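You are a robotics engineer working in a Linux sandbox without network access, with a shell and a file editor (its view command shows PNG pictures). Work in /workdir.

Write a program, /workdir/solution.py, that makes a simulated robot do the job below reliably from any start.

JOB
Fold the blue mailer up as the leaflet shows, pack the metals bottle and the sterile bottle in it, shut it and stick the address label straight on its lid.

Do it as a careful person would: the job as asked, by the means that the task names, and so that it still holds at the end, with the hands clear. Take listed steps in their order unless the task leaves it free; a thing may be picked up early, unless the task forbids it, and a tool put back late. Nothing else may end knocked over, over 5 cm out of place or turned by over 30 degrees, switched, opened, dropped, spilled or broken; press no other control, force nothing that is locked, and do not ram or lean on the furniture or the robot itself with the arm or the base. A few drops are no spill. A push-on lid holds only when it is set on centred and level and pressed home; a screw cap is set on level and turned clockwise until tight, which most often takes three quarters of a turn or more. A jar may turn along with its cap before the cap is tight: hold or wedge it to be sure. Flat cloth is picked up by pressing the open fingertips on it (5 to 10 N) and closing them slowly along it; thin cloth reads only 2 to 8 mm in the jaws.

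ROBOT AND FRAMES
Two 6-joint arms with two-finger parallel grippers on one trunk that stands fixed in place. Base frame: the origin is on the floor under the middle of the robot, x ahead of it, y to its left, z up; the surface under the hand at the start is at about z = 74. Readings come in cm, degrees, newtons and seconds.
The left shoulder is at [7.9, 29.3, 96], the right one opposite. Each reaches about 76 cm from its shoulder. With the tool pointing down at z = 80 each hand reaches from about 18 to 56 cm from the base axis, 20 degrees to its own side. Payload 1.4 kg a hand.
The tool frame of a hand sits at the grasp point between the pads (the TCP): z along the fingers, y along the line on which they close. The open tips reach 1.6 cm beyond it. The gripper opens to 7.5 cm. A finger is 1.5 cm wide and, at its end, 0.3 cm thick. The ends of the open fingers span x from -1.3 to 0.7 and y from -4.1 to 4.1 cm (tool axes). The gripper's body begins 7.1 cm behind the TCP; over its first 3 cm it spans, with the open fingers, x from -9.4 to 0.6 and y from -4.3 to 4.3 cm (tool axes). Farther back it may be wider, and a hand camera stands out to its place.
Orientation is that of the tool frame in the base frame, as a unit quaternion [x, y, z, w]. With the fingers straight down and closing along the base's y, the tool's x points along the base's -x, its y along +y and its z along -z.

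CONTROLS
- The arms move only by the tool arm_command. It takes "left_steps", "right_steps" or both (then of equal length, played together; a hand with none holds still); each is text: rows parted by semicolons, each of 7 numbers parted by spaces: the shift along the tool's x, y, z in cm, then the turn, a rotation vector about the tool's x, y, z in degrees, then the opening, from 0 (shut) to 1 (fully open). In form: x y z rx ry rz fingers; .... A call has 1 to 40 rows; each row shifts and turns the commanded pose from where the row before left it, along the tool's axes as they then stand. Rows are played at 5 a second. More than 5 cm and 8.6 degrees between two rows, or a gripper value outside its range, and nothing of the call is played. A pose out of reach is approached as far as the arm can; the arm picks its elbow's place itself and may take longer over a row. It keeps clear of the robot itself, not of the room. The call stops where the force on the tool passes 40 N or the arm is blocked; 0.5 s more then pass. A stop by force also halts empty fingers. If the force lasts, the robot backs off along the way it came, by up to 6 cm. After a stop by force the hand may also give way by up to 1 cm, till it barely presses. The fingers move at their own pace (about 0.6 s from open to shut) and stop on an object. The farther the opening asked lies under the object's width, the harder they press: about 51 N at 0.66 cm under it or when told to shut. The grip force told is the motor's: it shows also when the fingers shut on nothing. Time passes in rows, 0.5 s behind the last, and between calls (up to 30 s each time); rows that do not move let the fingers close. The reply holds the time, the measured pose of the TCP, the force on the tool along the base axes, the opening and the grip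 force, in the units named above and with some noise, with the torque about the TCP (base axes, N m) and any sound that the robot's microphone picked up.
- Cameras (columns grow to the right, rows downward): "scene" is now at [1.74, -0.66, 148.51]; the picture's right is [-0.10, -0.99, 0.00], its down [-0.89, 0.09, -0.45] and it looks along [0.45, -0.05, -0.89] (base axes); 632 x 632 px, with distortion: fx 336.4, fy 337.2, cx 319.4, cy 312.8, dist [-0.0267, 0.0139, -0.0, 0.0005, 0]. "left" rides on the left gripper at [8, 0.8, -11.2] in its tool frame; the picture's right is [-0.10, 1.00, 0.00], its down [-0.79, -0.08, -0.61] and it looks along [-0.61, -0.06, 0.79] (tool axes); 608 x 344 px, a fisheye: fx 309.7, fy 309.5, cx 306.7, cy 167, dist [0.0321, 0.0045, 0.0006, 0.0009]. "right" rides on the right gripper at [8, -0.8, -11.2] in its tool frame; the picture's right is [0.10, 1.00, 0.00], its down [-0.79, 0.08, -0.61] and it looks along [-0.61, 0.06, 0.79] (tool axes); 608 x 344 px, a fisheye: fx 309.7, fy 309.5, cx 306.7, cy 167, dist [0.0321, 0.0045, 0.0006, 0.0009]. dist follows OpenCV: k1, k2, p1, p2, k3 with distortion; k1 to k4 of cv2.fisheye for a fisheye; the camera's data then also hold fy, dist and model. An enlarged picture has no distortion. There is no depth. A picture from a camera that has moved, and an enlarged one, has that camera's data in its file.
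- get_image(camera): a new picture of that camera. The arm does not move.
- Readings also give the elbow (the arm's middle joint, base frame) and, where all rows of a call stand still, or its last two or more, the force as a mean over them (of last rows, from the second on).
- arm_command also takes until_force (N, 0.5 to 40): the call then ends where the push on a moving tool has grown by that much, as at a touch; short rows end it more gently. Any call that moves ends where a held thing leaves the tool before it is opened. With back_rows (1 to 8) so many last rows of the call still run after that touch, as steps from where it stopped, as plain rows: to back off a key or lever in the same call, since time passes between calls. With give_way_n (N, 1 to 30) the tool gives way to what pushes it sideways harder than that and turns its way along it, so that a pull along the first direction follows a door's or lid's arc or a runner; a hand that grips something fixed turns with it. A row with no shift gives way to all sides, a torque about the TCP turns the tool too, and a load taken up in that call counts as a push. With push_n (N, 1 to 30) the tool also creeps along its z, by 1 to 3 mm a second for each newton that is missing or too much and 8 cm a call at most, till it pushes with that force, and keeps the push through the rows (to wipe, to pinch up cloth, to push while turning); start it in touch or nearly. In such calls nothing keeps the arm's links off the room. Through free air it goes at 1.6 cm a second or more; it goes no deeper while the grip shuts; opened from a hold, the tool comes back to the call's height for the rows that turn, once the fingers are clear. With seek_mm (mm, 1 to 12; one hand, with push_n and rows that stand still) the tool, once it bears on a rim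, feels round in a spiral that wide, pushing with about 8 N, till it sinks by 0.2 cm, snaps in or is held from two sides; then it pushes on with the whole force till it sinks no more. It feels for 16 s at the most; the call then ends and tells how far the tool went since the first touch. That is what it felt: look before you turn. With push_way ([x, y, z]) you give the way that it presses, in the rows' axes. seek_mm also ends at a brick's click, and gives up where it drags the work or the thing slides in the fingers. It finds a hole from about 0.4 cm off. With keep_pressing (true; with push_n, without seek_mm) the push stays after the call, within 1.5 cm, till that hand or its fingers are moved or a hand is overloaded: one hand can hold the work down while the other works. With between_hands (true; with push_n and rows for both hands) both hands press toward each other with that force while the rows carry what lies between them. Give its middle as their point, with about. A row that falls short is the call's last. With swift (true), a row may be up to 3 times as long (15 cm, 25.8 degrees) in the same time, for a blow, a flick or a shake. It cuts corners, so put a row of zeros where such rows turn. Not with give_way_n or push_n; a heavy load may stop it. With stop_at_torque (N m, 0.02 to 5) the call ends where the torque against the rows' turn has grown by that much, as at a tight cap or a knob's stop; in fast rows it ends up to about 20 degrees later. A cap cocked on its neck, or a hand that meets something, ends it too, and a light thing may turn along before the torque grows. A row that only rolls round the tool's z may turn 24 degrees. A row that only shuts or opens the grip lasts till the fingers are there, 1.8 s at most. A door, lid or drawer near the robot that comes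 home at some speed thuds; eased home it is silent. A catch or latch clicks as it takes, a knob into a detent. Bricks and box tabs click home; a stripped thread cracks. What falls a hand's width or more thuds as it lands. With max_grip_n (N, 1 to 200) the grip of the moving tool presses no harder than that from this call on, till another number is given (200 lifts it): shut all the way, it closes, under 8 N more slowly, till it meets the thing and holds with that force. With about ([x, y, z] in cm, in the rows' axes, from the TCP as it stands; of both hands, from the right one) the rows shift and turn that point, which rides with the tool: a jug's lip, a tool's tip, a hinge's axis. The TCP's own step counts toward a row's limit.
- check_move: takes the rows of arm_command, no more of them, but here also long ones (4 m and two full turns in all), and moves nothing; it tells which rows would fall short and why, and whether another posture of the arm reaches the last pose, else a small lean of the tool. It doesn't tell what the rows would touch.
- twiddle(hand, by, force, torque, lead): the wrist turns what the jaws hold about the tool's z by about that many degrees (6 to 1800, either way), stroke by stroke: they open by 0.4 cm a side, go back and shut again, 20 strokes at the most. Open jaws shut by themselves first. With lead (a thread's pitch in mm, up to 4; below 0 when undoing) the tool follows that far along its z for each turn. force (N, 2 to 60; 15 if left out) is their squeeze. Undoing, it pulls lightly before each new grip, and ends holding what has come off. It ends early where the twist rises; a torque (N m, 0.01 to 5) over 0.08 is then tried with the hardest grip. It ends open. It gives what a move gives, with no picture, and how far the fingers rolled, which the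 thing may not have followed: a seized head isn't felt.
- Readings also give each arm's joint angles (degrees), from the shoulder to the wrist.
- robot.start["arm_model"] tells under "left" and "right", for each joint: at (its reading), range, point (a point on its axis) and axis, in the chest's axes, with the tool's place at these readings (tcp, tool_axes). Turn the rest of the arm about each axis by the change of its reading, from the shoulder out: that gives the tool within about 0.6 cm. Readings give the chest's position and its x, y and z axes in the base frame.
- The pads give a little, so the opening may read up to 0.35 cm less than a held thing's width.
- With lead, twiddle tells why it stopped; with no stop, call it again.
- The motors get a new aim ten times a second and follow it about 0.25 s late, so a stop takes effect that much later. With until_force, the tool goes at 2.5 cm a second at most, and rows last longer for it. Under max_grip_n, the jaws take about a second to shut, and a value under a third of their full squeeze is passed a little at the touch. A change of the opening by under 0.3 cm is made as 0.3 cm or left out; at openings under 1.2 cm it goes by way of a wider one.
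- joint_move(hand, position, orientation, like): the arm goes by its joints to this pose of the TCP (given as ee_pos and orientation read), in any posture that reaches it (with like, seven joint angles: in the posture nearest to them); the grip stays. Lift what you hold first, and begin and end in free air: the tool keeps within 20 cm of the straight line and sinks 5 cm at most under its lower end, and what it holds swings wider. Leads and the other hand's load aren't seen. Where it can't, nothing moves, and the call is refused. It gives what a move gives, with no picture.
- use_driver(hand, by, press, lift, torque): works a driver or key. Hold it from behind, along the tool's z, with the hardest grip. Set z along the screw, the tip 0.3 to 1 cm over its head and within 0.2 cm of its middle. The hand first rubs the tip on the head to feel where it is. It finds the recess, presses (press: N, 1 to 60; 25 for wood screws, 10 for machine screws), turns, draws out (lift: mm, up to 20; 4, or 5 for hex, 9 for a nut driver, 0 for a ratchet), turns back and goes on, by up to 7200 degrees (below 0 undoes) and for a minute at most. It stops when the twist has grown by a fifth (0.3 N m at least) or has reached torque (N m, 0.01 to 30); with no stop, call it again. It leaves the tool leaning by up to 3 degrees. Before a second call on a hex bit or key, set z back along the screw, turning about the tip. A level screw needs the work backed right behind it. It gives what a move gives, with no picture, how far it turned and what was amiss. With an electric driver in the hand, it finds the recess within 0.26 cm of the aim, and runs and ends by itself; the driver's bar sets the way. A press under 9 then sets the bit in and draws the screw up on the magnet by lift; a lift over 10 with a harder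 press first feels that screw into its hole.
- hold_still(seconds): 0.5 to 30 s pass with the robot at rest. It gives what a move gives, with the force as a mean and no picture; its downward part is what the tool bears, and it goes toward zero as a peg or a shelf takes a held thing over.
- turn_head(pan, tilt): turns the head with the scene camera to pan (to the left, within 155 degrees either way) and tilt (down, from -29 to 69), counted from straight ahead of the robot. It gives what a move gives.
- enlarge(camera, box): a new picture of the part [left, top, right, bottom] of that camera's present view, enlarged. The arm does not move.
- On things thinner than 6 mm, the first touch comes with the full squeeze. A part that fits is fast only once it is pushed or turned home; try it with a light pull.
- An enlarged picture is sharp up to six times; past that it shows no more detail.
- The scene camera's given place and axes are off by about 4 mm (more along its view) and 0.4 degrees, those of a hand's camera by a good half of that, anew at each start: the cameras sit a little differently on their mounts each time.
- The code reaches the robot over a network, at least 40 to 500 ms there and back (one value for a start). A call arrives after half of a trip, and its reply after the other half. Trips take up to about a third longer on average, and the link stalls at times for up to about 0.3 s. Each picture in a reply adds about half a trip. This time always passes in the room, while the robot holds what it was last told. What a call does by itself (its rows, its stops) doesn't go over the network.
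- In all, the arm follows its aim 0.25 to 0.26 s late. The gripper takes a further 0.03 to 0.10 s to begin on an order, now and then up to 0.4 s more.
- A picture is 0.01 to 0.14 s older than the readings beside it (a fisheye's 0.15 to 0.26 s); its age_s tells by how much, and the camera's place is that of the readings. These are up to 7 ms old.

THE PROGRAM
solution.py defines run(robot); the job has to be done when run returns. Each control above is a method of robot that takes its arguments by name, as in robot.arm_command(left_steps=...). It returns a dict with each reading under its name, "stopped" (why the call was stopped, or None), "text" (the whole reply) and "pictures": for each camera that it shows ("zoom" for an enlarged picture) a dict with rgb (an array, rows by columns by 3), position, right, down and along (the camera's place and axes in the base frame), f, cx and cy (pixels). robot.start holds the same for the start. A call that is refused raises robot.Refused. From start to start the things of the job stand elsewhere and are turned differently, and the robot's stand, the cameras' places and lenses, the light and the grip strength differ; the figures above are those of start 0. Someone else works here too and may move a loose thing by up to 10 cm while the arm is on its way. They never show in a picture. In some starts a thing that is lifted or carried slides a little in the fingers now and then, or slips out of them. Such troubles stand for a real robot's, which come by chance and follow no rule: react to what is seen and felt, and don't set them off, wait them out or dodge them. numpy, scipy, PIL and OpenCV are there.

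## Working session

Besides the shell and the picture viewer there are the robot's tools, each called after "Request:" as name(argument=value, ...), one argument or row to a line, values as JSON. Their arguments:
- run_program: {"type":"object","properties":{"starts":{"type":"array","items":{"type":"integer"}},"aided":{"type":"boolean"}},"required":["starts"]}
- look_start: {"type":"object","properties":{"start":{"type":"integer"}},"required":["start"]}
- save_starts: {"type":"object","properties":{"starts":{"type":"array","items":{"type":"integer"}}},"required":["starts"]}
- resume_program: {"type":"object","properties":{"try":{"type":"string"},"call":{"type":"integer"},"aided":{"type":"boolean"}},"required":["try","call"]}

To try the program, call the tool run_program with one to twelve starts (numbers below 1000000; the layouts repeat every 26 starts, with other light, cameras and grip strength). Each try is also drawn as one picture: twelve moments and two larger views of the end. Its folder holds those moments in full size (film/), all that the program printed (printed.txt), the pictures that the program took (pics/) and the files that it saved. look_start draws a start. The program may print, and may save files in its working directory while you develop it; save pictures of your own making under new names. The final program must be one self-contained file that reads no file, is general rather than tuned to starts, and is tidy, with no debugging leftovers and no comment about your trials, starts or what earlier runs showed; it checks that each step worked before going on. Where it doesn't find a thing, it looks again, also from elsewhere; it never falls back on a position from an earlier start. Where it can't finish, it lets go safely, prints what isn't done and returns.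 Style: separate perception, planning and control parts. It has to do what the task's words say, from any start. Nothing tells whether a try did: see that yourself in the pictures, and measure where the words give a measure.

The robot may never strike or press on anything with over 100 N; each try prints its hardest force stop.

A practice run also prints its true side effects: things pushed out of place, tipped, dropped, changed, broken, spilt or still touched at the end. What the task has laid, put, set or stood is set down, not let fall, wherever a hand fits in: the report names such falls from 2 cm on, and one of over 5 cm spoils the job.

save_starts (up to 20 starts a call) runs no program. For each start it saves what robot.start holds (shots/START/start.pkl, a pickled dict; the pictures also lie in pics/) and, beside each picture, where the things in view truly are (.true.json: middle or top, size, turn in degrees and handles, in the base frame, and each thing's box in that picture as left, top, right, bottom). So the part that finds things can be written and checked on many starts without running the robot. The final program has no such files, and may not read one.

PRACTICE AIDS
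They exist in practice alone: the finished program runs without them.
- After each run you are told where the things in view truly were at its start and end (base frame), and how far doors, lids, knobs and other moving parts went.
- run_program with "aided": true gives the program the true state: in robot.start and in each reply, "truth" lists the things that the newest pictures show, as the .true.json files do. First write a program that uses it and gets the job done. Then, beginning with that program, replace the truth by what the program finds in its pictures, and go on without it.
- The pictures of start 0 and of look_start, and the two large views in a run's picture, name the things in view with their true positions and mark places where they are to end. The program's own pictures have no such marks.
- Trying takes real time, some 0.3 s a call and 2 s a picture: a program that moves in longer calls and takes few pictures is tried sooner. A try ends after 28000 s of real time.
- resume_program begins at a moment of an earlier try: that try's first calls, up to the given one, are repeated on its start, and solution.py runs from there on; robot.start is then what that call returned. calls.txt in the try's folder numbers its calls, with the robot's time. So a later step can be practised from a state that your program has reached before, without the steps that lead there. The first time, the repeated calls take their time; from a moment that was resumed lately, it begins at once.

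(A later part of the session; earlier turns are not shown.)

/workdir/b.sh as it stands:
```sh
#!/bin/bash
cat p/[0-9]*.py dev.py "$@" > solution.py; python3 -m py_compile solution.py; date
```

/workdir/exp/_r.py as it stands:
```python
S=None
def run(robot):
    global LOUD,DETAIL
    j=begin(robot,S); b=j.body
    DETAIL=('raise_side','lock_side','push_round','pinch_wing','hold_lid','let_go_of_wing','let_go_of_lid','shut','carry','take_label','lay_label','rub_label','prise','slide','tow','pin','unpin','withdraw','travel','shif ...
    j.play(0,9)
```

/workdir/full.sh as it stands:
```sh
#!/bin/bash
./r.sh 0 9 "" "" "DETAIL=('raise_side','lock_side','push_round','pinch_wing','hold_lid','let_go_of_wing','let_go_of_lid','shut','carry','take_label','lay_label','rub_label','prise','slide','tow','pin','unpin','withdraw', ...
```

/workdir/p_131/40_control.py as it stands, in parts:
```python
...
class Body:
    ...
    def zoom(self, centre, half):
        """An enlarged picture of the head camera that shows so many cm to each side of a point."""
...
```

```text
truly, at the start (base frame, cm): blue mailer middle [39.0, 12.2, 74.1], turned -99.0 degrees; metals bottle middle [44.2, 32.5, 75.9], turned -60.0 degrees; blue mailer inside top [39.4, 12.2, 74.2], turned -99.0 degrees; sterile bottle middle [55.3, 30.4, 75.7], turned -34.0 degrees; address label middle [45.3, -30.7, 81.5], turned -58.0 degrees; blue mailer right front ear middle [29.7, 1.9, 74.1], turned to -0.0 degrees (shut 90.0, open 0.0); blue mailer right inner wall middle [36.4, -5.1, 74.1], turned to 0.0 degrees (shut 90.0, open 0.0); blue mailer right wall top middle [36.8, -2.4, 74.1], turned to 0.0 degrees (shut 90.0, open 0.0); blue mailer right outer wall middle [37.2, 0.3, 74.1], turned to 0.0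 degrees (shut 90.0, open 0.0); blue mailer left front ear middle [33.2, 24.9, 74.1], turned to -0.0 degrees (shut 90.0, open 0.0); blue mailer left outer wall middle [40.9, 24.2, 74.1], turned to -0.0 degrees (shut 90.0, open 0.0); blue mailer left wall top middle [41.3, 26.9, 74.1], turned to -0.0 degrees (shut 90.0, open 0.0); blue mailer left inner wall middle [41.7, 29.5, 74.1], turned to -0.0 degrees (shut 90.0, open 0.0); blue mailer front wall middle [31.4, 13.4, 74.1], turned to -0.0 degrees (shut 90.0, open 0.0); blue mailer left back ear middle [48.4, 22.6, 74.1], turned to 0.0 degrees (shut 90.0, open 0.0); blue mailer right back ear middle [44.8, -0.4, 74.1], turned to 0.0 degrees (shut 90.0, open 0.0)
truly, at the end (base frame, cm): blue mailer middle [42.9, 7.5, 74.1], turned -92.0 degrees; sterile bottle middle [43.6, 10.6, 75.9], turned 88.0 degrees; address label middle [42.3, 6.1, 79.0], turned -91.0 degrees; label feeder middle [49.0, -28.5, 77.7], turned -58.0 degrees; blue mailer left wall top middle [43.3, 16.9, 79.1], turned to 95.4 degrees (shut 90.0, open 0.0); blue mailer left outer wall middle [43.3, 17.1, 76.6], turned to 89.5 degrees (shut 90.0, open 0.0); blue mailer left lid wing middle [43.2, 16.2, 77.1], turned to 92.9 degrees (shut 90.0, open 0.0); blue mailer left inner wall middle [43.3, 16.6, 76.6], turned to 83.8 degrees (shut 90.0, open 0.0); blue mailer front wall middle [37.6, 7.8, 76.6], turned to 89.1 degrees (shut 90.0, open 0.0); blue mailer tuck flap middle [37.8, 7.7, 76.5], turned to 88.6 degrees (shut 90.0, open 0.0); blue mailer lid middle [42.9, 7.5, 78.9], turned to 90.9 degrees (shut 90.0, open 0.0)
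truly, parts that move: blue mailer right front ear turns from 90 (shut) to 0 (open) degrees: -0 at the start, -64.4 to 150.9 on the way, 89.5 at the end; blue mailer right inner wall turns from 90 (shut) to 0 (open) degrees: 0 at the start, 0 to 127.4 on the way, 94.2 at the end; blue mailer right wall top turns from 90 (shut) to 0 (open) degrees: 0 at the start, 0 to 87.6 on the way, 84.9 at the end; blue mailer right outer wall turns from 90 (shut) to 0 (open) degrees: 0 at the start, 0 to 90.6 on the way, 89.5 at the end; blue mailer left front ear turns from 90 (shut) to 0 (open) degrees: -0 at the start, -64.4 to 154.4 on the way, 89.5 at the end; blue mailer left outer wall turns from 90 (shut) to 0 (open) degrees: -0 at the start, -4.1 to 90.6 on the way, 89.5 at the end; blue mailer left wall top turns from 90 (shut) to 0 (open) degrees: -0 at the start, -1.7 to 103.8 on the way, 95.4 at the end; blue mailer left inner wall turns from 90 (shut) to 0 (open) degrees: -0 at the start, -0 to 110.3 on the way, 83.8 at the end
Stopped because the right arm does not get through. Not done: sticking the label on.

start 215: the program ran to its end; ended at 1308 s after 621 calls; force stops 0; side effects: none; picture: runs/131_start215/film.png
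truly, at the start (base frame, cm): blue mailer middle [38.0, 18.2, 74.1], turned -117.0 degrees; metals bottle middle [38.1, 41.3, 75.7], turned 1.0 degrees; blue mailer inside top [38.4, 18.0, 74.2], turned -117.0 degrees; sterile bottle middle [58.5, 34.8, 75.7], turned -59.0 degrees; address label middle [61.0, -19.4, 81.5], turned -125.0 degrees; blue mailer left front ear middle [36.5, 32.0, 74.1], turned to -0.0 degrees (shut 90.0, open 0.0); blue mailer right inner wall middle [30.0, 2.6, 74.1], turned to 0.0 degrees (shut 90.0, open 0.0); blue mailer right wall top middle [31.2, 5.0, 74.1], turned to 0.0 degrees (shut 90.0, open 0.0); blue mailer right outer wall middle [32.5, 7.4, 74.1], turned to 0.0 degrees (shut 90.0, open 0.0); blue mailer left outer wall middle [43.5, 28.9, 74.1], turned to 0.0 degrees (shut 90.0, open 0.0); blue mailer right front ear middle [25.9, 11.3, 74.1], turned to -0.0 degrees (shut 90.0, open 0.0); blue mailer front wall middle [31.1, 21.7, 74.1], turned to 0.0 degrees (shut 90.0, open 0.0); blue mailer left wall top middle [44.8, 31.4, 74.1], turned to 0.0 degrees (shut 90.0, open 0.0); blue mailer left inner wall middle [46.0, 33.8, 74.1], turned to 0.0 degrees (shut 90.0, open 0.0); blue mailer right back ear middle [39.5, 4.3, 74.1], turned to 0.0 degrees (shut 90.0, open 0.0); blue mailer left back ear middle [50.1, 25.0, 74.1], turned to 0.0 degrees (shut 90.0, open 0.0)
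truly, at the end (base frame, cm): blue mailer middle [45.1, 2.3, 74.1], turned -86.0 degrees; address label middle [45.5, -0.3, 79.0], turned -87.0 degrees; blue mailer left wall top middle [44.5, 11.7, 79.1], turned to 85.6 degrees (shut 90.0, open 0.0); blue mailer left front ear middle [41.5, 11.5, 76.5], turned to 89.5 degrees (shut 90.0, open 0.0); blue mailer left outer wall middle [44.5, 11.9, 76.6], turned to 89.5 degrees (shut 90.0, open 0.0); blue mailer left inner wall middle [44.6, 11.4, 76.7], turned to 93.5 degrees (shut 90.0, open 0.0); blue mailer left lid wing middle [44.5, 10.6, 77.1], turned to 103.2 degrees (shut 90.0, open 0.0); blue mailer right front ear middle [42.7, -7.2, 76.5], turned to 89.5 degrees (shut 90.0, open 0.0); blue mailer right wall top middle [45.7, -7.0, 79.1], turned to 94.7 degrees (shut 90.0, open 0.0); blue mailer right outer wall middle [45.7, -7.3, 76.6], turned to 89.5 degrees (shut 90.0, open 0.0); blue mailer right inner wall middle [45.7, -6.7, 76.6], turned to 84.5 degrees (shut 90.0, open 0.0); blue mailer right lid wing middle [45.5, -6.3, 77.1], turned to 94.1 degrees (shut 90.0, open 0.0)
truly, parts that move: blue mailer left front ear turns from 90 (shut) to 0 (open) degrees: -0 at the start, -72.9 to 152.4 on the way, 89.5 at the end; blue mailer right inner wall turns from 90 (shut) to 0 (open) degrees: 0 at the start, 0 to 111.1 on the way, 84.5 at the end; blue mailer right wall top turns from 90 (shut) to 0 (open) degrees: 0 at the start, -1.2 to 101.1 on the way, 94.7 at the end; blue mailer right outer wall turns from 90 (shut) to 0 (open) degrees: 0 at the start, -0.1 to 90.6 on the way, 89.5 at the end; blue mailer left outer wall turns from 90 (shut) to 0 (open) degrees: 0 at the start, -4.4 to 90.6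 on the way, 89.5 at the end; blue mailer right front ear turns from 90 (shut) to 0 (open) degrees: -0 at the start, -72.9 to 152.2 on the way, 89.5 at the end; blue mailer front wall turns from 90 (shut) to 0 (open) degrees: 0 at the start, 0 to 162.7 on the way, 89.4 at the end; blue mailer left wall top turns from 90 (shut) to 0 (open) degrees: 0 at the start, -0.3 to 88 on the way, 85.6 at the end

start 216: the program ran to its end; ended at 323 s after 171 calls; force stops 0; side effects: kit mailer right front ear is still touched; picture: runs/131_start216/film.png
truly, at the start (base frame, cm): blue mailer middle [42.3, -6.0, 74.1], turned -69.0 degrees; metals bottle middle [66.5, 29.2, 75.7], turned -113.0 degrees; blue mailer inside top [42.7, -5.9, 74.2], turned -69.0 degrees; sterile bottle middle [61.8, 19.5, 75.7], turned -172.0 degrees; address label middle [49.8, -34.0, 81.5], turned -73.0 degrees; blue mailer right front ear middle [39.3, -19.6, 74.1], turned to -0.0 degrees (shut 90.0, open 0.0); blue mailer front wall middle [35.0, -8.7, 74.1], turned to 0.0 degrees (shut 90.0, open 0.0); blue mailer right outer wall middle [46.6, -17.3, 74.1], turned to 0.0 degrees (shut 90.0, open 0.0); blue mailer right wall top middle [47.5, -19.9, 74.1], turned to 0.0 degrees (shut 90.0, open 0.0); blue mailer right inner wall middle [48.5, -22.4, 74.1], turned to 0.0 degrees (shut 90.0, open 0.0); blue mailer right back ear middle [53.6, -14.2, 74.1], turned to 0.0 degrees (shut 90.0, open 0.0); blue mailer left front ear middle [31.1, 2.2, 74.1], turned to -0.0 degrees (shut 90.0, open 0.0); blue mailer back wall middle [49.6, -3.3, 74.1], turned to -0.0 degrees (shut 90.0, open 0.0); label feeder middle [53.9, -32.7, 77.7], turned -73.0 degrees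; blue mailer left outer wall middle [38.0, 5.3, 74.1], turned to 0.0 degrees (shut 90.0, open 0.0); blue mailer left wall top middle [37.1, 7.9, 74.1], turned to 0.0 degrees (shut 90.0, open 0.0)
truly, at the end (base frame, cm): blue mailer middle [32.1, -42.9, 79.8], turned -160.0 degrees; metals bottle middle [66.5, 29.2, 75.7], turned -113.0 degrees; blue mailer inside top [32.2, -43.3, 79.7], turned -160.0 degrees; sterile bottle middle [61.8, 19.5, 75.7], turned -172.0 degrees; address label middle [49.9, -34.0, 81.5], turned -72.0 degrees; blue mailer front wall middle [29.5, -37.3, 84.4], turned to 20.6 degrees (shut 90.0, open 0.0); blue mailer right front ear middle [18.7, -41.4, 83.1], turned to 1.3 degrees (shut 90.0, open 0.0); blue mailer left front ear middle [40.4, -33.5, 85.6], turned to 1.4 degrees (shut 90.0, open 0.0); blue mailer right outer wall middle [20.7, -46.9, 78.3], turned to -6.2 degrees (shut 90.0, open 0.0); blue mailer right wall top middle [18.2, -47.6, 77.7], turned to -0.4 degrees (shut 90.0, open 0.0); blue mailer right inner wall middle [15.7, -48.4, 77.2], turned to -0.0 degrees (shut 90.0, open 0.0); blue mailer left outer wall middle [42.8, -38.2, 79.8], turned to -35.2 degrees (shut 90.0, open 0.0); blue mailer back wall middle [34.8, -49.4, 76.7], turned to 22.7 degrees (shut 90.0, open 0.0); blue mailer right back ear middle [23.9, -53.2, 75.5], turned to -1.5 degrees (shut 90.0, open 0.0); blue mailer left wall top middle [44.8, -36.6, 78.7], turned to -0.9 degrees (shut 90.0, open 0.0); blue mailer left back ear middle [45.6, -45.3, 78.0], turned to 0.3 degrees (shut 90.0, open 0.0)
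truly, parts that move: blue mailer right front ear turns from 90 (shut) to 0 (open) degrees: -0 at the start, -0 to 1.3 on the way, 1.3 at the end; blue mailer front wall turns from 90 (shut) to 0 (open) degrees: 0 at the start, 0 to 47 on the way, 20.6 at the end; blue mailer right outer wall turns from 90 (shut) to 0 (open) degrees: 0 at the start, -7.4 to 0.5 on the way, -6.2 at the end; blue mailer right wall top turns from 90 (shut) to 0 (open) degrees: 0 at the start, -0.4 to 1.4 on the way, -0.4 at the end; blue mailer right inner wall turns from 90 (shut) to 0 (open) degrees: 0 at the start, 0 to 0.1 on the way, -0 at the end; blue mailer right back ear turns from 90 (shut) to 0 (open) degrees: 0 at the start, -1.5 to 37.6 on the way, -1.5 at the end; blue mailer left front ear turns from 90 (shut) to 0 (open) degrees: -0 at the start, -0 to 1.5 on the way, 1.4 at the end; blue mailer back wall turns from 90 (shut) to 0 (open) degrees: -0 at the start, -0.2 to 48.2 on the way, 22.7 at the end
Stopped because the mailer does not look as it should. Not done: raising the front and back walls, turning the ears in, rolling the side walls, folding the wings and the tuck flap, packing the bottles, shutting the lid, sticking the label on.

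start 217: the program ran to its end; ended at 1703 s after 698 calls; force stops 0; side effects: none; picture: runs/131_start217/film.png
truly, at the start (base frame, cm): blue mailer middle [49.9, -2.5, 74.1], turned 109.0 degrees; metals bottle middle [53.2, 35.5, 75.7], turned 3.0 degrees; blue mailer inside top [49.5, -2.7, 74.2], turned 109.0 degrees; sterile bottle middle [48.8, 25.1, 75.7], turned -111.0 degrees; address label middle [48.9, -29.6, 81.5], turned -120.0 degrees; blue mailer tuck flap middle [28.2, -9.8, 74.1], turned to -0.0 degrees (shut 90.0, open 0.0); blue mailer lid middle [35.2, -7.5, 74.1], turned to -0.0 degrees (shut 90.0, open 0.0); blue mailer left lid wing middle [38.4, -17.6, 74.1], turned to 0.0 degrees (shut 90.0, open 0.0); blue mailer back wall middle [42.5, -5.0, 74.1], turned to -0.0 degrees (shut 90.0, open 0.0); blue mailer right lid wing middle [31.6, 2.5, 74.1], turned to 0.0 degrees (shut 90.0, open 0.0); blue mailer left back ear middle [46.3, -16.0, 74.1], turned to 0.0 degrees (shut 90.0, open 0.0); blue mailer right back ear middle [38.9, 6.1, 74.1], turned to 0.0 degrees (shut 90.0, open 0.0); blue mailer left outer wall middle [53.7, -14.0, 74.1], turned to -0.0 degrees (shut 90.0, open 0.0); blue mailer left wall top middle [54.6, -16.6, 74.1], turned to 0.0 degrees (shut 90.0, open 0.0); blue mailer left inner wall middle [55.4, -19.2, 74.1], turned to 0.0 degrees (shut 90.0, open 0.0); label feeder middle [52.6, -31.8, 77.7], turned -120.0 degrees
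truly, at the end (base frame, cm): blue mailer middle [40.2, 8.6, 74.1], turned -91.0 degrees; metals bottle middle [41.4, 11.3, 75.9], turned -90.0 degrees; address label middle [40.4, 6.6, 79.0], turned -92.0 degrees; blue mailer left wall top middle [40.4, 18.0, 79.1], turned to 93.6 degrees (shut 90.0, open 0.0); blue mailer left front ear middle [37.4, 18.0, 76.5], turned to 89.5 degrees (shut 90.0, open 0.0); blue mailer left outer wall middle [40.4, 18.2, 76.6], turned to 89.5 degrees (shut 90.0, open 0.0); blue mailer left lid wing middle [40.3, 17.2, 77.1], turned to 92.8 degrees (shut 90.0, open 0.0); blue mailer left inner wall middle [40.4, 17.7, 76.6], turned to 85.6 degrees (shut 90.0, open 0.0); label feeder middle [52.7, -31.8, 77.7], turned -120.0 degrees; blue mailer front wall middle [34.8, 8.7, 76.6], turned to 89.3 degrees (shut 90.0, open 0.0); blue mailer tuck flap middle [35.0, 8.7, 76.5], turned to 88.4 degrees (shut 90.0, open 0.0); blue mailer lid middle [40.2, 8.6, 78.9], turned to 91.0 degrees (shut 90.0, open 0.0); blue mailer back wall middle [45.4, 8.5, 76.6], turned to 91.2 degrees (shut 90.0, open 0.0)
truly, parts that move: blue mailer tuck flap turns from 90 (shut) to 0 (open) degrees: -0 at the start, -1.4 to 129.1 on the way, 88.4 at the end; blue mailer lid turns from 90 (shut) to 0 (open) degrees: -0 at the start, -6.6 to 91.5 on the way, 91 at the end; blue mailer left lid wing turns from 90 (shut) to 0 (open) degrees: 0 at the start, -0.2 to 172 on the way, 92.8 at the end; blue mailer back wall turns from 90 (shut) to 0 (open) degrees: -0 at the start, -0.3 to 157.4 on the way, 91.2 at the end; blue mailer right lid wing turns from 90 (shut) to 0 (open) degrees: 0 at the start, 0 to 172 on the way, 94.3 at the end; blue mailer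 left back ear turns from 90 (shut) to 0 (open) degrees: 0 at the start, -54.4 to 140.1 on the way, 89.5 at the end; blue mailer right back ear turns from 90 (shut) to 0 (open) degrees: 0 at the start, -50.7 to 147.9 on the way, 89.5 at the end; blue mailer left outer wall turns from 90 (shut) to 0 (open) degrees: -0 at the start, -5.3 to 90.6 on the way, 89.5 at the end

start 218: the program ran to its end; ended at 1247 s after 620 calls; force stops 0; side effects: none; picture: runs/131_start218/film.png
truly, at the start (base frame, cm): blue mailer middle [45.6, 2.5, 74.1], turned -151.0 degrees; metals bottle middle [55.8, 28.7, 75.7], turned 78.0 degrees; blue mailer inside top [45.8, 2.2, 74.2], turned -151.0 degrees; sterile bottle middle [41.6, 26.9, 75.7], turned -163.0 degrees; address label middle [57.6, -40.4, 81.5], turned -97.0 degrees; blue mailer right inner wall middle [30.2, -5.9, 74.1], turned to 0.0 degrees (shut 90.0, open 0.0); blue mailer right wall top middle [32.6, -4.6, 74.1], turned to 0.0 degrees (shut 90.0, open 0.0); blue mailer right back ear middle [39.1, -9.8, 74.1], turned to 0.0 degrees (shut 90.0, open 0.0); blue mailer right outer wall middle [35.0, -3.3, 74.1], turned to -0.0 degrees (shut 90.0, open 0.0); blue mailer front wall middle [41.9, 9.3, 74.1], turned to 0.0 degrees (shut 90.0, open 0.0); blue mailer right front ear middle [31.7, 3.6, 74.1], turned to -0.0 degrees (shut 90.0, open 0.0); blue mailer right lid wing middle [43.8, -16.3, 74.1], turned to 0.0 degrees (shut 90.0, open 0.0); blue mailer left front ear middle [52.2, 14.8, 74.1], turned to -0.0 degrees (shut 90.0, open 0.0); blue mailer back wall middle [49.3, -4.3, 74.1], turned to -0.0 degrees (shut 90.0, open 0.0); blue mailer lid middle [53.0, -11.1, 74.1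], turned to -0.0 degrees (shut 90.0, open 0.0); blue mailer left outer wall middle [56.2, 8.3, 74.1], turned to -0.0 degrees (shut 90.0, open 0.0)
truly, at the end (base frame, cm): blue mailer middle [41.1, 7.7, 74.1], turned -95.0 degrees; metals bottle middle [41.9, 4.8, 75.9], turned 86.0 degrees; blue mailer inside top [41.5, 7.6, 74.2], turned -95.0 degrees; sterile bottle middle [41.7, 10.3, 75.9], turned -96.0 degrees; address label middle [40.9, 5.9, 79.0], turned -95.0 degrees; blue mailer left wall top middle [42.0, 17.0, 79.1], turned to 93.1 degrees (shut 90.0, open 0.0); blue mailer left front ear middle [38.9, 17.2, 76.5], turned to 89.5 degrees (shut 90.0, open 0.0); blue mailer left outer wall middle [42.0, 17.2, 76.6], turned to 89.5 degrees (shut 90.0, open 0.0); blue mailer left lid wing middle [41.8, 16.3, 77.1], turned to 91.9 degrees (shut 90.0, open 0.0); blue mailer left inner wall middle [41.9, 16.7, 76.6], turned to 86.1 degrees (shut 90.0, open 0.0); blue mailer front wall middle [35.8, 8.1, 76.6], turned to 89.3 degrees (shut 90.0, open 0.0); blue mailer tuck flap middle [36.0, 8.1, 76.5], turned to 88.3 degrees (shut 90.0, open 0.0); blue mailer lid middle [41.1, 7.6, 78.9], turned to 91.2 degrees (shut 90.0, open 0.0); label feeder middle [61.9, -40.9, 77.7], turned -97.0 degrees
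truly, parts that move: blue mailer right inner wall turns from 90 (shut) to 0 (open) degrees: 0 at the start, 0 to 126 on the way, 94 at the end; blue mailer right wall top turns from 90 (shut) to 0 (open) degrees: 0 at the start, 0 to 89.1 on the way, 85.1 at the end; blue mailer right back ear turns from 90 (shut) to 0 (open) degrees: 0 at the start, -36.3 to 146.9 on the way, 89.5 at the end; blue mailer right outer wall turns from 90 (shut) to 0 (open) degrees: -0 at the start, -0.1 to 90.6 on the way, 89.5 at the end; blue mailer front wall turns from 90 (shut) to 0 (open) degrees: 0 at the start, 0 to 152.3 on the way, 89.3 at the end; blue mailer right front ear turns from 90 (shut) to 0 (open) degrees: -0 at the start, -39.4 to 148.5 on the way, 89.5 at the end; blue mailer right lid wing turns from 90 (shut) to 0 (open) degrees: 0 at the start, 0 to 172 on the way, 101.6 at the end; blue mailer left front ear turns from 90 (shut) to 0 (open) degrees: -0 at the start, -39.4 to 150.4 on the way, 89.5 at the end

start 219: the program ran to its end; ended at 1572 s after 707 calls; force stops 0; side effects: none; picture: runs/131_start219/film.png
truly, at the start (base frame, cm): blue mailer middle [49.0, 23.0, 74.1], turned -150.0 degrees; metals bottle middle [44.3, 42.3, 75.7], turned -173.0 degrees; blue mailer inside top [49.2, 22.7, 74.2], turned -150.0 degrees; sterile bottle middle [62.5, 44.5, 75.7], turned 169.0 degrees; address label middle [52.5, -17.0, 81.5], turned -126.0 degrees; blue mailer right inner wall middle [33.9, 14.1, 74.1], turned to 0.0 degrees (shut 90.0, open 0.0); blue mailer right wall top middle [36.2, 15.5, 74.1], turned to 0.0 degrees (shut 90.0, open 0.0); blue mailer right back ear middle [42.8, 10.5, 74.1], turned to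 0.0 degrees (shut 90.0, open 0.0); blue mailer right outer wall middle [38.6, 16.9, 74.1], turned to 0.0 degrees (shut 90.0, open 0.0); blue mailer right lid wing middle [47.8, 4.1, 74.1], turned to 0.0 degrees (shut 90.0, open 0.0); blue mailer right front ear middle [35.1, 23.7, 74.1], turned to -0.0 degrees (shut 90.0, open 0.0); blue mailer back wall middle [52.9, 16.3, 74.1], turned to -0.0 degrees (shut 90.0, open 0.0); blue mailer lid middle [56.8, 9.7, 74.1], turned to -0.0 degrees (shut 90.0, open 0.0); blue mailer front wall middle [45.1, 29.7, 74.1], turned to 0.0 degrees (shut 90.0, open 0.0); blue mailer tuck flap middle [60.6, 3.3, 74.1], turned to -0.0 degrees (shut 90.0, open 0.0); label feeder middle [55.9, -19.5, 77.7], turned -126.0 degrees
truly, at the end (base frame, cm): blue mailer middle [41.7, -2.9, 74.1], turned -91.0 degrees; address label middle [41.7, -5.4, 79.0], turned -92.0 degrees; blue mailer right wall top middle [41.4, -12.3, 79.1], turned to 88.2 degrees (shut 90.0, open 0.0); blue mailer right front ear middle [38.4, -12.2, 76.5], turned to 89.5 degrees (shut 90.0, open 0.0); blue mailer right outer wall middle [41.4, -12.5, 76.6], turned to 89.5 degrees (shut 90.0, open 0.0); blue mailer right inner wall middle [41.4, -12.0, 76.7], turned to 91.0 degrees (shut 90.0, open 0.0); blue mailer right lid wing middle [41.3, -11.6, 77.1], turned to 92.5 degrees (shut 90.0, open 0.0); blue mailer left wall top middle [41.9, 6.4, 79.1], turned to 88.0 degrees (shut 90.0, open 0.0); blue mailer left front ear middle [38.8, 6.5, 76.5], turned to 89.5 degrees (shut 90.0, open 0.0); label feeder middle [55.9, -19.5, 77.7], turned -126.0 degrees; blue mailer left outer wall middle [41.9, 6.7, 76.6], turned to 89.5 degrees (shut 90.0, open 0.0);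 blue mailer left inner wall middle [41.9, 6.1, 76.7], turned to 91.2 degrees (shut 90.0, open 0.0); blue mailer left lid wing middle [41.7, 5.4, 77.1], turned to 102.8 degrees (shut 90.0, open 0.0)
truly, parts that move: blue mailer right inner wall turns from 90 (shut) to 0 (open) degrees: 0 at the start, -0.1 to 112.5 on the way, 91 at the end; blue mailer right wall top turns from 90 (shut) to 0 (open) degrees: 0 at the start, -1.2 to 101.5 on the way, 88.2 at the end; blue mailer right back ear turns from 90 (shut) to 0 (open) degrees: 0 at the start, -36.5 to 151.5 on the way, 89.5 at the end; blue mailer right outer wall turns from 90 (shut) to 0 (open) degrees: 0 at the start, -0.1 to 90.6 on the way, 89.5 at the end; blue mailer right lid wing turns from 90 (shut) to 0 (open) degrees: 0 at the start, -7.3 to 172 on the way, 92.5 at the end; blue mailer right front ear turns from 90 (shut) to 0 (open) degrees: -0 at the start, -16.4 to 148.5 on the way, 89.5 at the end; blue mailer back wall turns from 90 (shut) to 0 (open) degrees: -0 at the start, -0.2 to 155.8 on the way, 91.2 at the end; blue mailer lid turns from 90 (shut) to 0 (open) degrees: -0 at the start, -8.9 to 91.3 on the way, 91 at the end
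```

View /workdir/runs/131_start216/film.png

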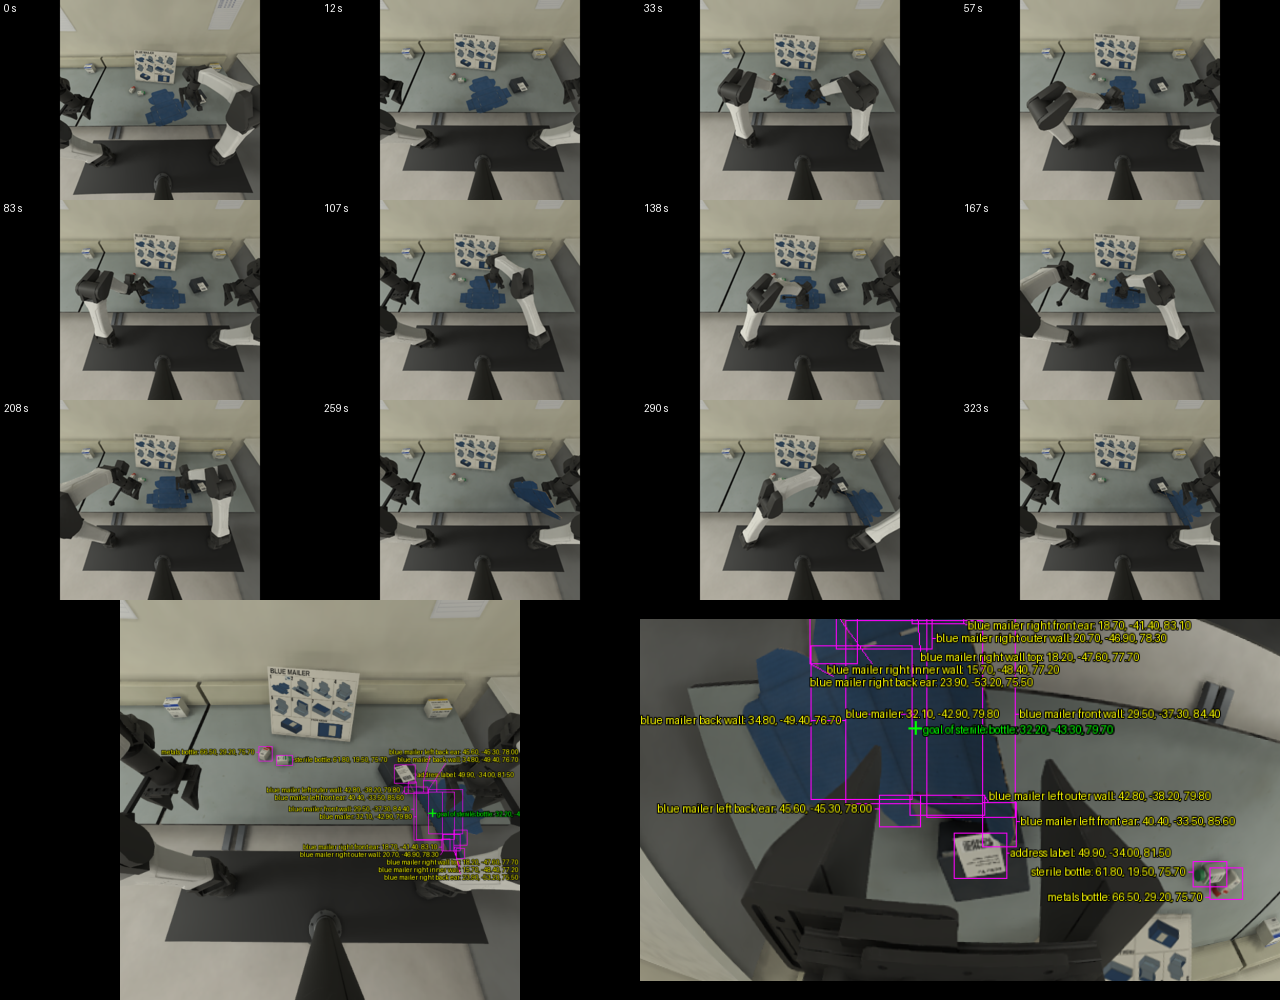

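```bash
cd /workdir; tail -45 runs/131_start216/calls.txt | tr '\n' ';'; ls runs/131_start216/pics | tail -22 | grep png; ls runs/131_start216/film; cat r.sh m.py lg.sh
```

```text
127 212.3 s arm_command;128 216.3 s arm_command;129 218.7 s arm_command;130 220.2 s arm_command;131 222.2 s arm_command;132 225.0 s arm_command;133 225.1 s enlarge;134 230.1 s arm_command;135 230.1 s enlarge;136 232.2 s arm_command;137 233.9 s arm_command;138 236.4 s arm_command;139 241.9 s arm_command;140 245.3 s arm_command;141 246.7 s arm_command;142 248.6 s arm_command;143 252.6 s arm_command;144 252.8 s enlarge;145 256.3 s arm_command;146 259.4 s arm_command;147 259.6 s get_image;148 260.5 s enlarge;149 269.4 s arm_command;150 272.7 s arm_command;151 272.8 s enlarge;152 274.6 s arm_command;153 276.6 s arm_command;154 279.2 s arm_command;155 280.8 s arm_command;156 283.1 s arm_command;157 286.3 s arm_command;158 290.5 s arm_command;159 290.5 s enlarge;160 296.2 s arm_command;161 299.6 s arm_command;162 299.7 s get_image;163 300.5 s enlarge;164 306.2 s arm_command;165 309.9 s arm_command;166 310.7 s joint_move;167 310.8 s enlarge;168 318.7 s arm_command;169 322.3 s arm_command;170 322.4 s get_image;171 323.1 s enlarge;163_zoom.png
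174_zoom.png
178_scene.png
179_zoom.png
182_zoom.png
192_zoom.png
195_scene.png
196_zoom.png
200_zoom.png
204_scene.png
205_zoom.png
00_0s.png
01_12s.png
02_33s.png
03_57s.png
04_83s.png
05_107s.png
06_138s.png
07_167s.png
08_208s.png
09_259s.png
10_290s.png
11_323s.png
#!/bin/bash
# r.sh first last [run call] [python lines run before play]
S=None; [ -n "$3" ] && S=$(sed 's/null/None/g' $(ls -d runs/$3*|head -1)/state$(printf %04d $4).json)
printf 'S=%s\ndef run(robot):\n    global LOUD,DETAIL\n    j=begin(robot,S); b=j.body\n    %s\n    j.play(%s,%s)\n' "$S" "${5:-pass}" $1 $2 > exp/_r.py; ./b.sh exp/_r.py
#!/usr/bin/env python3
# m.py 'run:call:first:last[:python]' ...   one solution.py for several resume points, told apart by the robot's time
import sys,glob,json,re,subprocess
out='SPECS=[]\n'
for i,spec in enumerate(sys.argv[1:]):
    run,call,first,last,*code=spec.split(':',4); call=int(call)
    d=sorted(glob.glob(f'runs/{run}')+glob.glob(f'runs/{run}_*'))[0]
    S=json.load(open(f'{d}/state{call:04d}.json'))
    t=[float(l.split()[1]) for l in open(d+'/calls.txt') if l.split()[0]==str(call)][0]
    out+=f'def spec{i}(j,b):\n    global LOUD,DETAIL,LIMIT\n    {(code or ["pass"])[0]}\n    j.play({first},{last})\nSPECS.append(({t},{S!r},spec{i}))\n'
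out+='''def run(robot):
    t,S,f=min(SPECS,key=lambda s:abs(s[0]-robot.start['time']))
    j=begin(robot,S); j.body.n0=j.body.n
    try: f(j,j.body)
    except Limit: print('LIMIT #%d'%j.body.n)
'''
open('exp/_r.py','w').write(out); subprocess.run(['./b.sh','exp/_r.py'])
#!/bin/bash
# lg.sh run... : logs, squeezed, without the lines of single calls;  FROM=n starts at stage n
for r in "$@"; do for d in $([ -d runs/$r ] && echo runs/$r || ls -d runs/${r}_*); do echo "--- $d"; sed 's/  */ /g; s/\[ /[/g; s/\. / /g; s/\.\]/]/g; s/-0\b\([^.]\)/0\1/g' $d/log.txt | grep -v "^ [0-9]* [LR|]" | grep -v "^ aim" | sed -n "/^== ${FROM:-}/,\$p" | sed -E "s,[LR][FB]E=0\(90\) ?,,g" | cut -c1-${W:-150}; done; done
```

```bash
cd /workdir && ls runs/131_start216/pics | grep png | tail -18 | tr '\n' ' '; python3 - <<'E'
import cv2,glob,numpy as np
fs=sorted(glob.glob('runs/131_start216/pics/*zoom.png'))[-10:-4]
print(fs)
ims=[cv2.resize(cv2.imread(f),(420,420)) for f in fs]
ims=[(255*(i/255.)**.7).astype(np.uint8) for i in ims]
cv2.imwrite('v/s.png',np.vstack([np.hstack(ims[:3]),np.hstack(ims[3:])]))
E
```

```text
122_zoom.png 124_zoom.png 135_zoom.png 137_zoom.png 148_zoom.png 150_zoom.png 161_zoom.png 163_zoom.png 174_zoom.png 178_scene.png 179_zoom.png 182_zoom.png 192_zoom.png 195_scene.png 196_zoom.png 200_zoom.png 204_scene.png 205_zoom.png ['runs/131_start216/pics/150_zoom.png', 'runs/131_start216/pics/161_zoom.png', 'runs/131_start216/pics/163_zoom.png', 'runs/131_start216/pics/174_zoom.png', 'runs/131_start216/pics/179_zoom.png', 'runs/131_start216/pics/182_zoom.png']
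```

View /workdir/v/s.png

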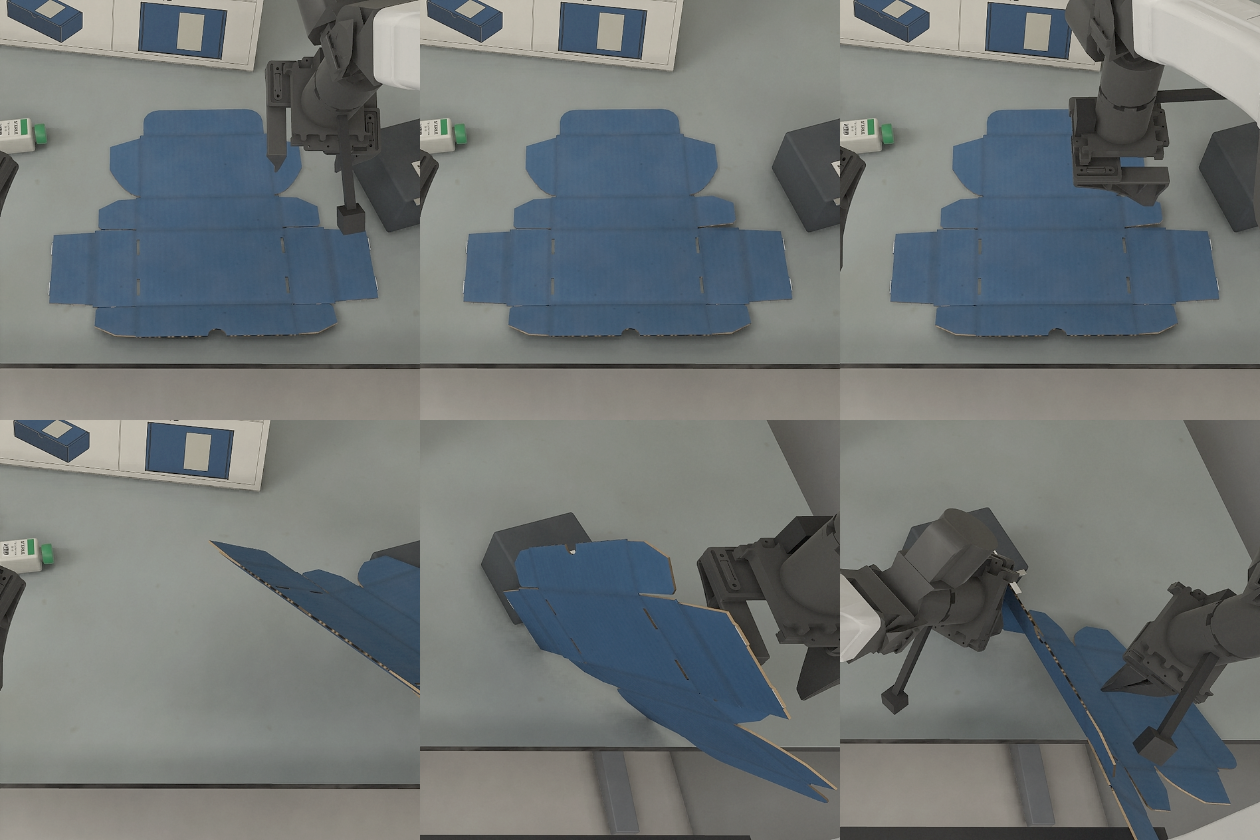

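```bash
cd /workdir && ./full.sh && tail -8 solution.py | cut -c1-200
```

```text
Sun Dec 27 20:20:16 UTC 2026
    if S: j.load(S)
    return j
S=None
def run(robot):
    global LOUD,DETAIL
    j=begin(robot,S); b=j.body
    DETAIL=('raise_side','lock_side','push_round','pinch_wing','hold_lid','let_go_of_wing','let_go_of_lid','shut','carry','take_label','lay_label','rub_label','prise','slide','tow','pin','unpin','with
    j.play(0,9)
```

Request:
run_program(
  starts=[216,214,209],
  aided=true,
)

```text
start 216: the program ran to its end; ended at 1286 s after 648 calls; force stops 0; side effects: none; picture: runs/132_start216/film.png
truly, at the start (base frame, cm): blue mailer middle [42.3, -6.0, 74.1], turned -69.0 degrees; metals bottle middle [66.5, 29.2, 75.7], turned -113.0 degrees; blue mailer inside top [42.7, -5.9, 74.2], turned -69.0 degrees; sterile bottle middle [61.8, 19.5, 75.7], turned -172.0 degrees; address label middle [49.8, -34.0, 81.5], turned -73.0 degrees; blue mailer right front ear middle [39.3, -19.6, 74.1], turned to -0.0 degrees (shut 90.0, open 0.0); blue mailer front wall middle [35.0, -8.7, 74.1], turned to 0.0 degrees (shut 90.0, open 0.0); blue mailer right outer wall middle [46.6, -17.3, 74.1], turned to 0.0 degrees (shut 90.0, open 0.0); blue mailer right wall top middle [47.5, -19.9, 74.1], turned to 0.0 degrees (shut 90.0, open 0.0); blue mailer right inner wall middle [48.5, -22.4, 74.1], turned to 0.0 degrees (shut 90.0, open 0.0); blue mailer right back ear middle [53.6, -14.2, 74.1], turned to 0.0 degrees (shut 90.0, open 0.0); blue mailer left front ear middle [31.1, 2.2, 74.1], turned to -0.0 degrees (shut 90.0, open 0.0); blue mailer back wall middle [49.6, -3.3, 74.1], turned to -0.0 degrees (shut 90.0, open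 0.0); label feeder middle [53.9, -32.7, 77.7], turned -73.0 degrees; blue mailer left outer wall middle [38.0, 5.3, 74.1], turned to 0.0 degrees (shut 90.0, open 0.0); blue mailer left wall top middle [37.1, 7.9, 74.1], turned to 0.0 degrees (shut 90.0, open 0.0)
truly, at the end (base frame, cm): blue mailer middle [42.4, 1.5, 74.1], turned -87.0 degrees; address label middle [42.8, -0.1, 79.0], turned -86.0 degrees; blue mailer left wall top middle [42.0, 10.9, 79.1], turned to 86.2 degrees (shut 90.0, open 0.0); blue mailer right wall top middle [42.9, -7.9, 79.1], turned to 93.3 degrees (shut 90.0, open 0.0); blue mailer right front ear middle [39.8, -8.0, 76.5], turned to 89.5 degrees (shut 90.0, open 0.0); blue mailer left front ear middle [39.0, 10.7, 76.5], turned to 89.5 degrees (shut 90.0, open 0.0); blue mailer left outer wall middle [42.0, 11.1, 76.6], turned to 89.5 degrees (shut 90.0, open 0.0); blue mailer right outer wall middle [42.9, -8.1, 76.6], turned to 89.5 degrees (shut 90.0, open 0.0); blue mailer left inner wall middle [42.0, 10.6, 76.7], turned to 93.0 degrees (shut 90.0, open 0.0); blue mailer right lid wing middle [42.7, -7.1, 77.1], turned to 93.3 degrees (shut 90.0, open 0.0); blue mailer right inner wall middle [42.8, -7.6, 76.6], turned to 85.9 degrees (shut 90.0, open 0.0); blue mailer left lid wing middle [42.0, 9.8, 77.1], turned to 102.9 degrees (shut 90.0, open 0.0); label feeder middle [53.9, -32.7, 77.7], turned -73.0 degrees; blue mailer front wall middle [37.1, 1.3, 76.6], turned to 89.4 degrees (shut 90.0, open 0.0); blue mailer tuck flap middle [37.3, 1.3, 76.5], turned to 88.1 degrees (shut 90.0, open 0.0); blue mailer lid middle [42.5, 1.5, 78.9], turned to 91.3 degrees (shut 90.0, open 0.0)
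truly, parts that move: blue mailer right front ear turns from 90 (shut) to 0 (open) degrees: -0 at the start, -35 to 155 on the way, 89.5 at the end; blue mailer front wall turns from 90 (shut) to 0 (open) degrees: 0 at the start, 0 to 151.4 on the way, 89.4 at the end; blue mailer right outer wall turns from 90 (shut) to 0 (open) degrees: 0 at the start, -4.5 to 90.5 on the way, 89.5 at the end; blue mailer right wall top turns from 90 (shut) to 0 (open) degrees: 0 at the start, -1.2 to 103.7 on the way, 93.3 at the end; blue mailer right inner wall turns from 90 (shut) to 0 (open) degrees: 0 at the start, 0 to 111 on the way, 85.9 at the end; blue mailer right back ear turns from 90 (shut) to 0 (open) degrees: 0 at the start, -41.7 to 146.7 on the way, 89.5 at the end; blue mailer left front ear turns from 90 (shut) to 0 (open) degrees: -0 at the start, -35 to 147.6 on the way, 89.5 at the end; blue mailer back wall turns from 90 (shut) to 0 (open) degrees: -0 at the start, -0.2 to 157.2 on the way, 90.9 at the end
THROUGH #648

start 214: the program ran to its end; ended at 1473 s after 688 calls; force stops 0; side effects: none; picture: runs/132_start214/film.png
truly, at the start (base frame, cm): blue mailer middle [39.0, 12.2, 74.1], turned -99.0 degrees; metals bottle middle [44.2, 32.5, 75.9], turned -60.0 degrees; blue mailer inside top [39.4, 12.2, 74.2], turned -99.0 degrees; sterile bottle middle [55.3, 30.4, 75.7], turned -34.0 degrees; address label middle [45.3, -30.7, 81.5], turned -58.0 degrees; blue mailer right front ear middle [29.7, 1.9, 74.1], turned to -0.0 degrees (shut 90.0, open 0.0); blue mailer right inner wall middle [36.4, -5.1, 74.1], turned to 0.0 degrees (shut 90.0, open 0.0); blue mailer right wall top middle [36.8, -2.4, 74.1],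 turned to 0.0 degrees (shut 90.0, open 0.0); blue mailer right outer wall middle [37.2, 0.3, 74.1], turned to 0.0 degrees (shut 90.0, open 0.0); blue mailer left front ear middle [33.2, 24.9, 74.1], turned to -0.0 degrees (shut 90.0, open 0.0); blue mailer left outer wall middle [40.9, 24.2, 74.1], turned to -0.0 degrees (shut 90.0, open 0.0); blue mailer left wall top middle [41.3, 26.9, 74.1], turned to -0.0 degrees (shut 90.0, open 0.0); blue mailer left inner wall middle [41.7, 29.5, 74.1], turned to -0.0 degrees (shut 90.0, open 0.0); blue mailer front wall middle [31.4, 13.4, 74.1], turned to -0.0 degrees (shut 90.0, open 0.0); blue mailer left back ear middle [48.4, 22.6, 74.1], turned to 0.0 degrees (shut 90.0, open 0.0); blue mailer right back ear middle [44.8, -0.4, 74.1], turned to 0.0 degrees (shut 90.0, open 0.0)
truly, at the end (base frame, cm): blue mailer middle [45.3, 9.6, 74.1], turned -83.0 degrees; metals bottle middle [55.0, 36.6, 75.7], turned -90.0 degrees; blue mailer inside top [45.7, 9.7, 74.2], turned -83.0 degrees; sterile bottle middle [53.6, 53.3, 75.7], turned -59.0 degrees; address label middle [45.3, -30.7, 81.5], turned -58.0 degrees; blue mailer right wall top middle [46.4, 0.3, 79.1], turned to 84.1 degrees (shut 90.0, open 0.0); blue mailer right lid wing middle [51.5, -0.3, 84.5], turned to 16.7 degrees (shut 90.0, open 0.0); blue mailer left inner wall middle [43.7, 23.7, 77.0], turned to 6.0 degrees (shut 90.0, open 0.0); blue mailer right outer wall middle [46.4, 0.1, 76.6], turned to 89.5 degrees (shut 90.0, open 0.0); blue mailer right inner wall middle [46.3, 0.6, 76.7], turned to 95.1 degrees (shut 90.0, open 0.0); blue mailer left wall top middle [43.6, 24.1, 74.4], turned to 92.4 degrees (shut 90.0, open 0.0); blue mailer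 left lid wing middle [49.6, 20.8, 84.5], turned to 0.2 degrees (shut 90.0, open 0.0); label feeder middle [49.0, -28.4, 77.7], turned -58.0 degrees; blue mailer left front ear middle [41.0, 19.3, 76.5], turned to 70.4 degrees (shut 90.0, open 0.0); blue mailer left outer wall middle [43.9, 21.6, 74.1], turned to 0.4 degrees (shut 90.0, open 0.0); blue mailer front wall middle [40.0, 9.0, 76.6], turned to 89.6 degrees (shut 90.0, open 0.0)
truly, parts that move: blue mailer right front ear turns from 90 (shut) to 0 (open) degrees: -0 at the start, -41 to 150.7 on the way, 89.5 at the end; blue mailer right inner wall turns from 90 (shut) to 0 (open) degrees: 0 at the start, 0 to 126.2 on the way, 95.1 at the end; blue mailer right wall top turns from 90 (shut) to 0 (open) degrees: 0 at the start, 0 to 90.3 on the way, 84.1 at the end; blue mailer right outer wall turns from 90 (shut) to 0 (open) degrees: 0 at the start, 0 to 90.6 on the way, 89.5 at the end; blue mailer left front ear turns from 90 (shut) to 0 (open) degrees: -0 at the start, -41 to 141.8 on the way, 70.4 at the end; blue mailer left outer wall turns from 90 (shut) to 0 (open) degrees: -0 at the start, -6.1 to 7.9 on the way, 0.4 at the end; blue mailer left wall top turns from 90 (shut) to 0 (open) degrees: -0 at the start, -1.2 to 153.5 on the way, 92.4 at the end; blue mailer left inner wall turns from 90 (shut) to 0 (open) degrees: -0 at the start, -0 to 15.8 on the way, 6 at the end
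GAVE UP 5 rolling the side walls #688 the left wall does not lock

start 209: the program ran to its end; ended at 2267 s after 912 calls; force stops 1, the hardest at 40 N; side effects: none; picture: runs/132_start209/film.png
truly, at the start (base frame, cm): blue mailer middle [45.6, -7.4, 74.1], turned -111.0 degrees; metals bottle middle [53.3, 21.8, 75.7], turned -35.0 degrees; blue mailer inside top [46.0, -7.6, 74.2], turned -111.0 degrees; sterile bottle middle [62.7, 16.3, 75.7], turned -4.0 degrees; address label middle [58.2, -35.3, 81.5], turned -103.0 degrees; blue mailer right front ear middle [34.2, -15.5, 74.1], turned to -0.0 degrees (shut 90.0, open 0.0); blue mailer right wall top middle [40.2, -21.2, 74.1], turned to 0.0 degrees (shut 90.0, open 0.0); blue mailer right inner wall middle [39.2, -23.7, 74.1], turned to 0.0 degrees (shut 90.0, open 0.0); blue mailer right outer wall middle [41.2, -18.7, 74.1], turned to 0.0 degrees (shut 90.0, open 0.0); blue mailer right back ear middle [48.5, -21.0, 74.1], turned to 0.0 degrees (shut 90.0, open 0.0); blue mailer front wall middle [38.4, -4.6, 74.1], turned to 0.0 degrees (shut 90.0, open 0.0); blue mailer back wall middle [52.9, -10.3, 74.1], turned to -0.0 degrees (shut 90.0, open 0.0); blue mailer right lid wing middle [56.3, -23.0, 74.1], turned to 0.0 degrees (shut 90.0, open 0.0); blue mailer lid middle [60.0, -13.1, 74.1], turned to -0.0 degrees (shut 90.0, open 0.0); blue mailer left front ear middle [42.7, 6.2, 74.1], turned to -0.0 degrees (shut 90.0, open 0.0); blue mailer left outer wall middle [50.0, 3.8, 74.1], turned to -0.0 degrees (shut 90.0, open 0.0)
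truly, at the end (base frame, cm): blue mailer middle [38.0, 4.3, 74.1], turned -103.0 degrees; metals bottle middle [39.8, 6.7, 75.9], turned -104.0 degrees; sterile bottle middle [38.5, 1.0, 75.9], turned 84.0 degrees; address label middle [58.2, -35.3, 81.5], turned -103.0 degrees; blue mailer right lid wing middle [35.9, -3.8, 80.6], turned to 100.8 degrees (shut 90.0, open 0.0); blue mailer right wall top middle [35.9, -4.8, 79.1], turned to 86.3 degrees (shut 90.0, open 0.0); blue mailer right outer wall middle [35.9, -5.0, 76.6], turned to 89.5 degrees (shut 90.0, open 0.0); blue mailer right inner wall middle [36.0, -4.5, 76.7], turned to 92.9 degrees (shut 90.0, open 0.0); blue mailer right front ear middle [33.0, -4.1, 76.4], turned to 89.5 degrees (shut 90.0, open 0.0); blue mailer left lid wing middle [39.6, 12.5, 80.6], turned to 102.9 degrees (shut 90.0, open 0.0); blue mailer left wall top middle [40.1, 13.5, 79.1], turned to 95.0 degrees (shut 90.0, open 0.0); blue mailer left outer wall middle [40.2, 13.7, 76.6], turned to 89.5 degrees (shut 90.0, open 0.0); blue mailer tuck flap middle [32.6, 5.6, 84.9], turned to 35.2 degrees (shut 90.0, open 0.0); blue mailer lid middle [38.9, 4.1, 82.0], turned to 54.6 degrees (shut 90.0, open 0.0); blue mailer back wall middle [43.1, 3.2, 76.6], turned to 91.4 degrees (shut 90.0, open 0.0); blue mailer front wall middle [32.9, 5.5, 76.6], turned to 90.8 degrees (shut 90.0, open 0.0)
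truly, parts that move: blue mailer right front ear turns from 90 (shut) to 0 (open) degrees: -0 at the start, -2.7 to 157.9 on the way, 89.5 at the end; blue mailer right wall top turns from 90 (shut) to 0 (open) degrees: 0 at the start, -0.1 to 89.2 on the way, 86.3 at the end; blue mailer right inner wall turns from 90 (shut) to 0 (open) degrees: 0 at the start, -0.1 to 115.7 on the way, 92.9 at the end; blue mailer right outer wall turns from 90 (shut) to 0 (open) degrees: 0 at the start, 0 to 90.6 on the way, 89.5 at the end; blue mailer right back ear turns from 90 (shut) to 0 (open) degrees: 0 at the start, -45.2 to 146.1 on the way, 89.5 at the end; blue mailer front wall turns from 90 (shut) to 0 (open) degrees: 0 at the start, 0 to 138.6 on the way, 90.8 at the end; blue mailer back wall turns from 90 (shut) to 0 (open) degrees: -0 at the start, -0.5 to 158.3 on the way, 91.4 at the end; blue mailer right lid wing turns from 90 (shut) to 0 (open) degrees: 0 at the start, 0 to 172 on the way, 100.8 at the end
GAVE UP 8 shutting the lid #912 the lid does not stay shut
```

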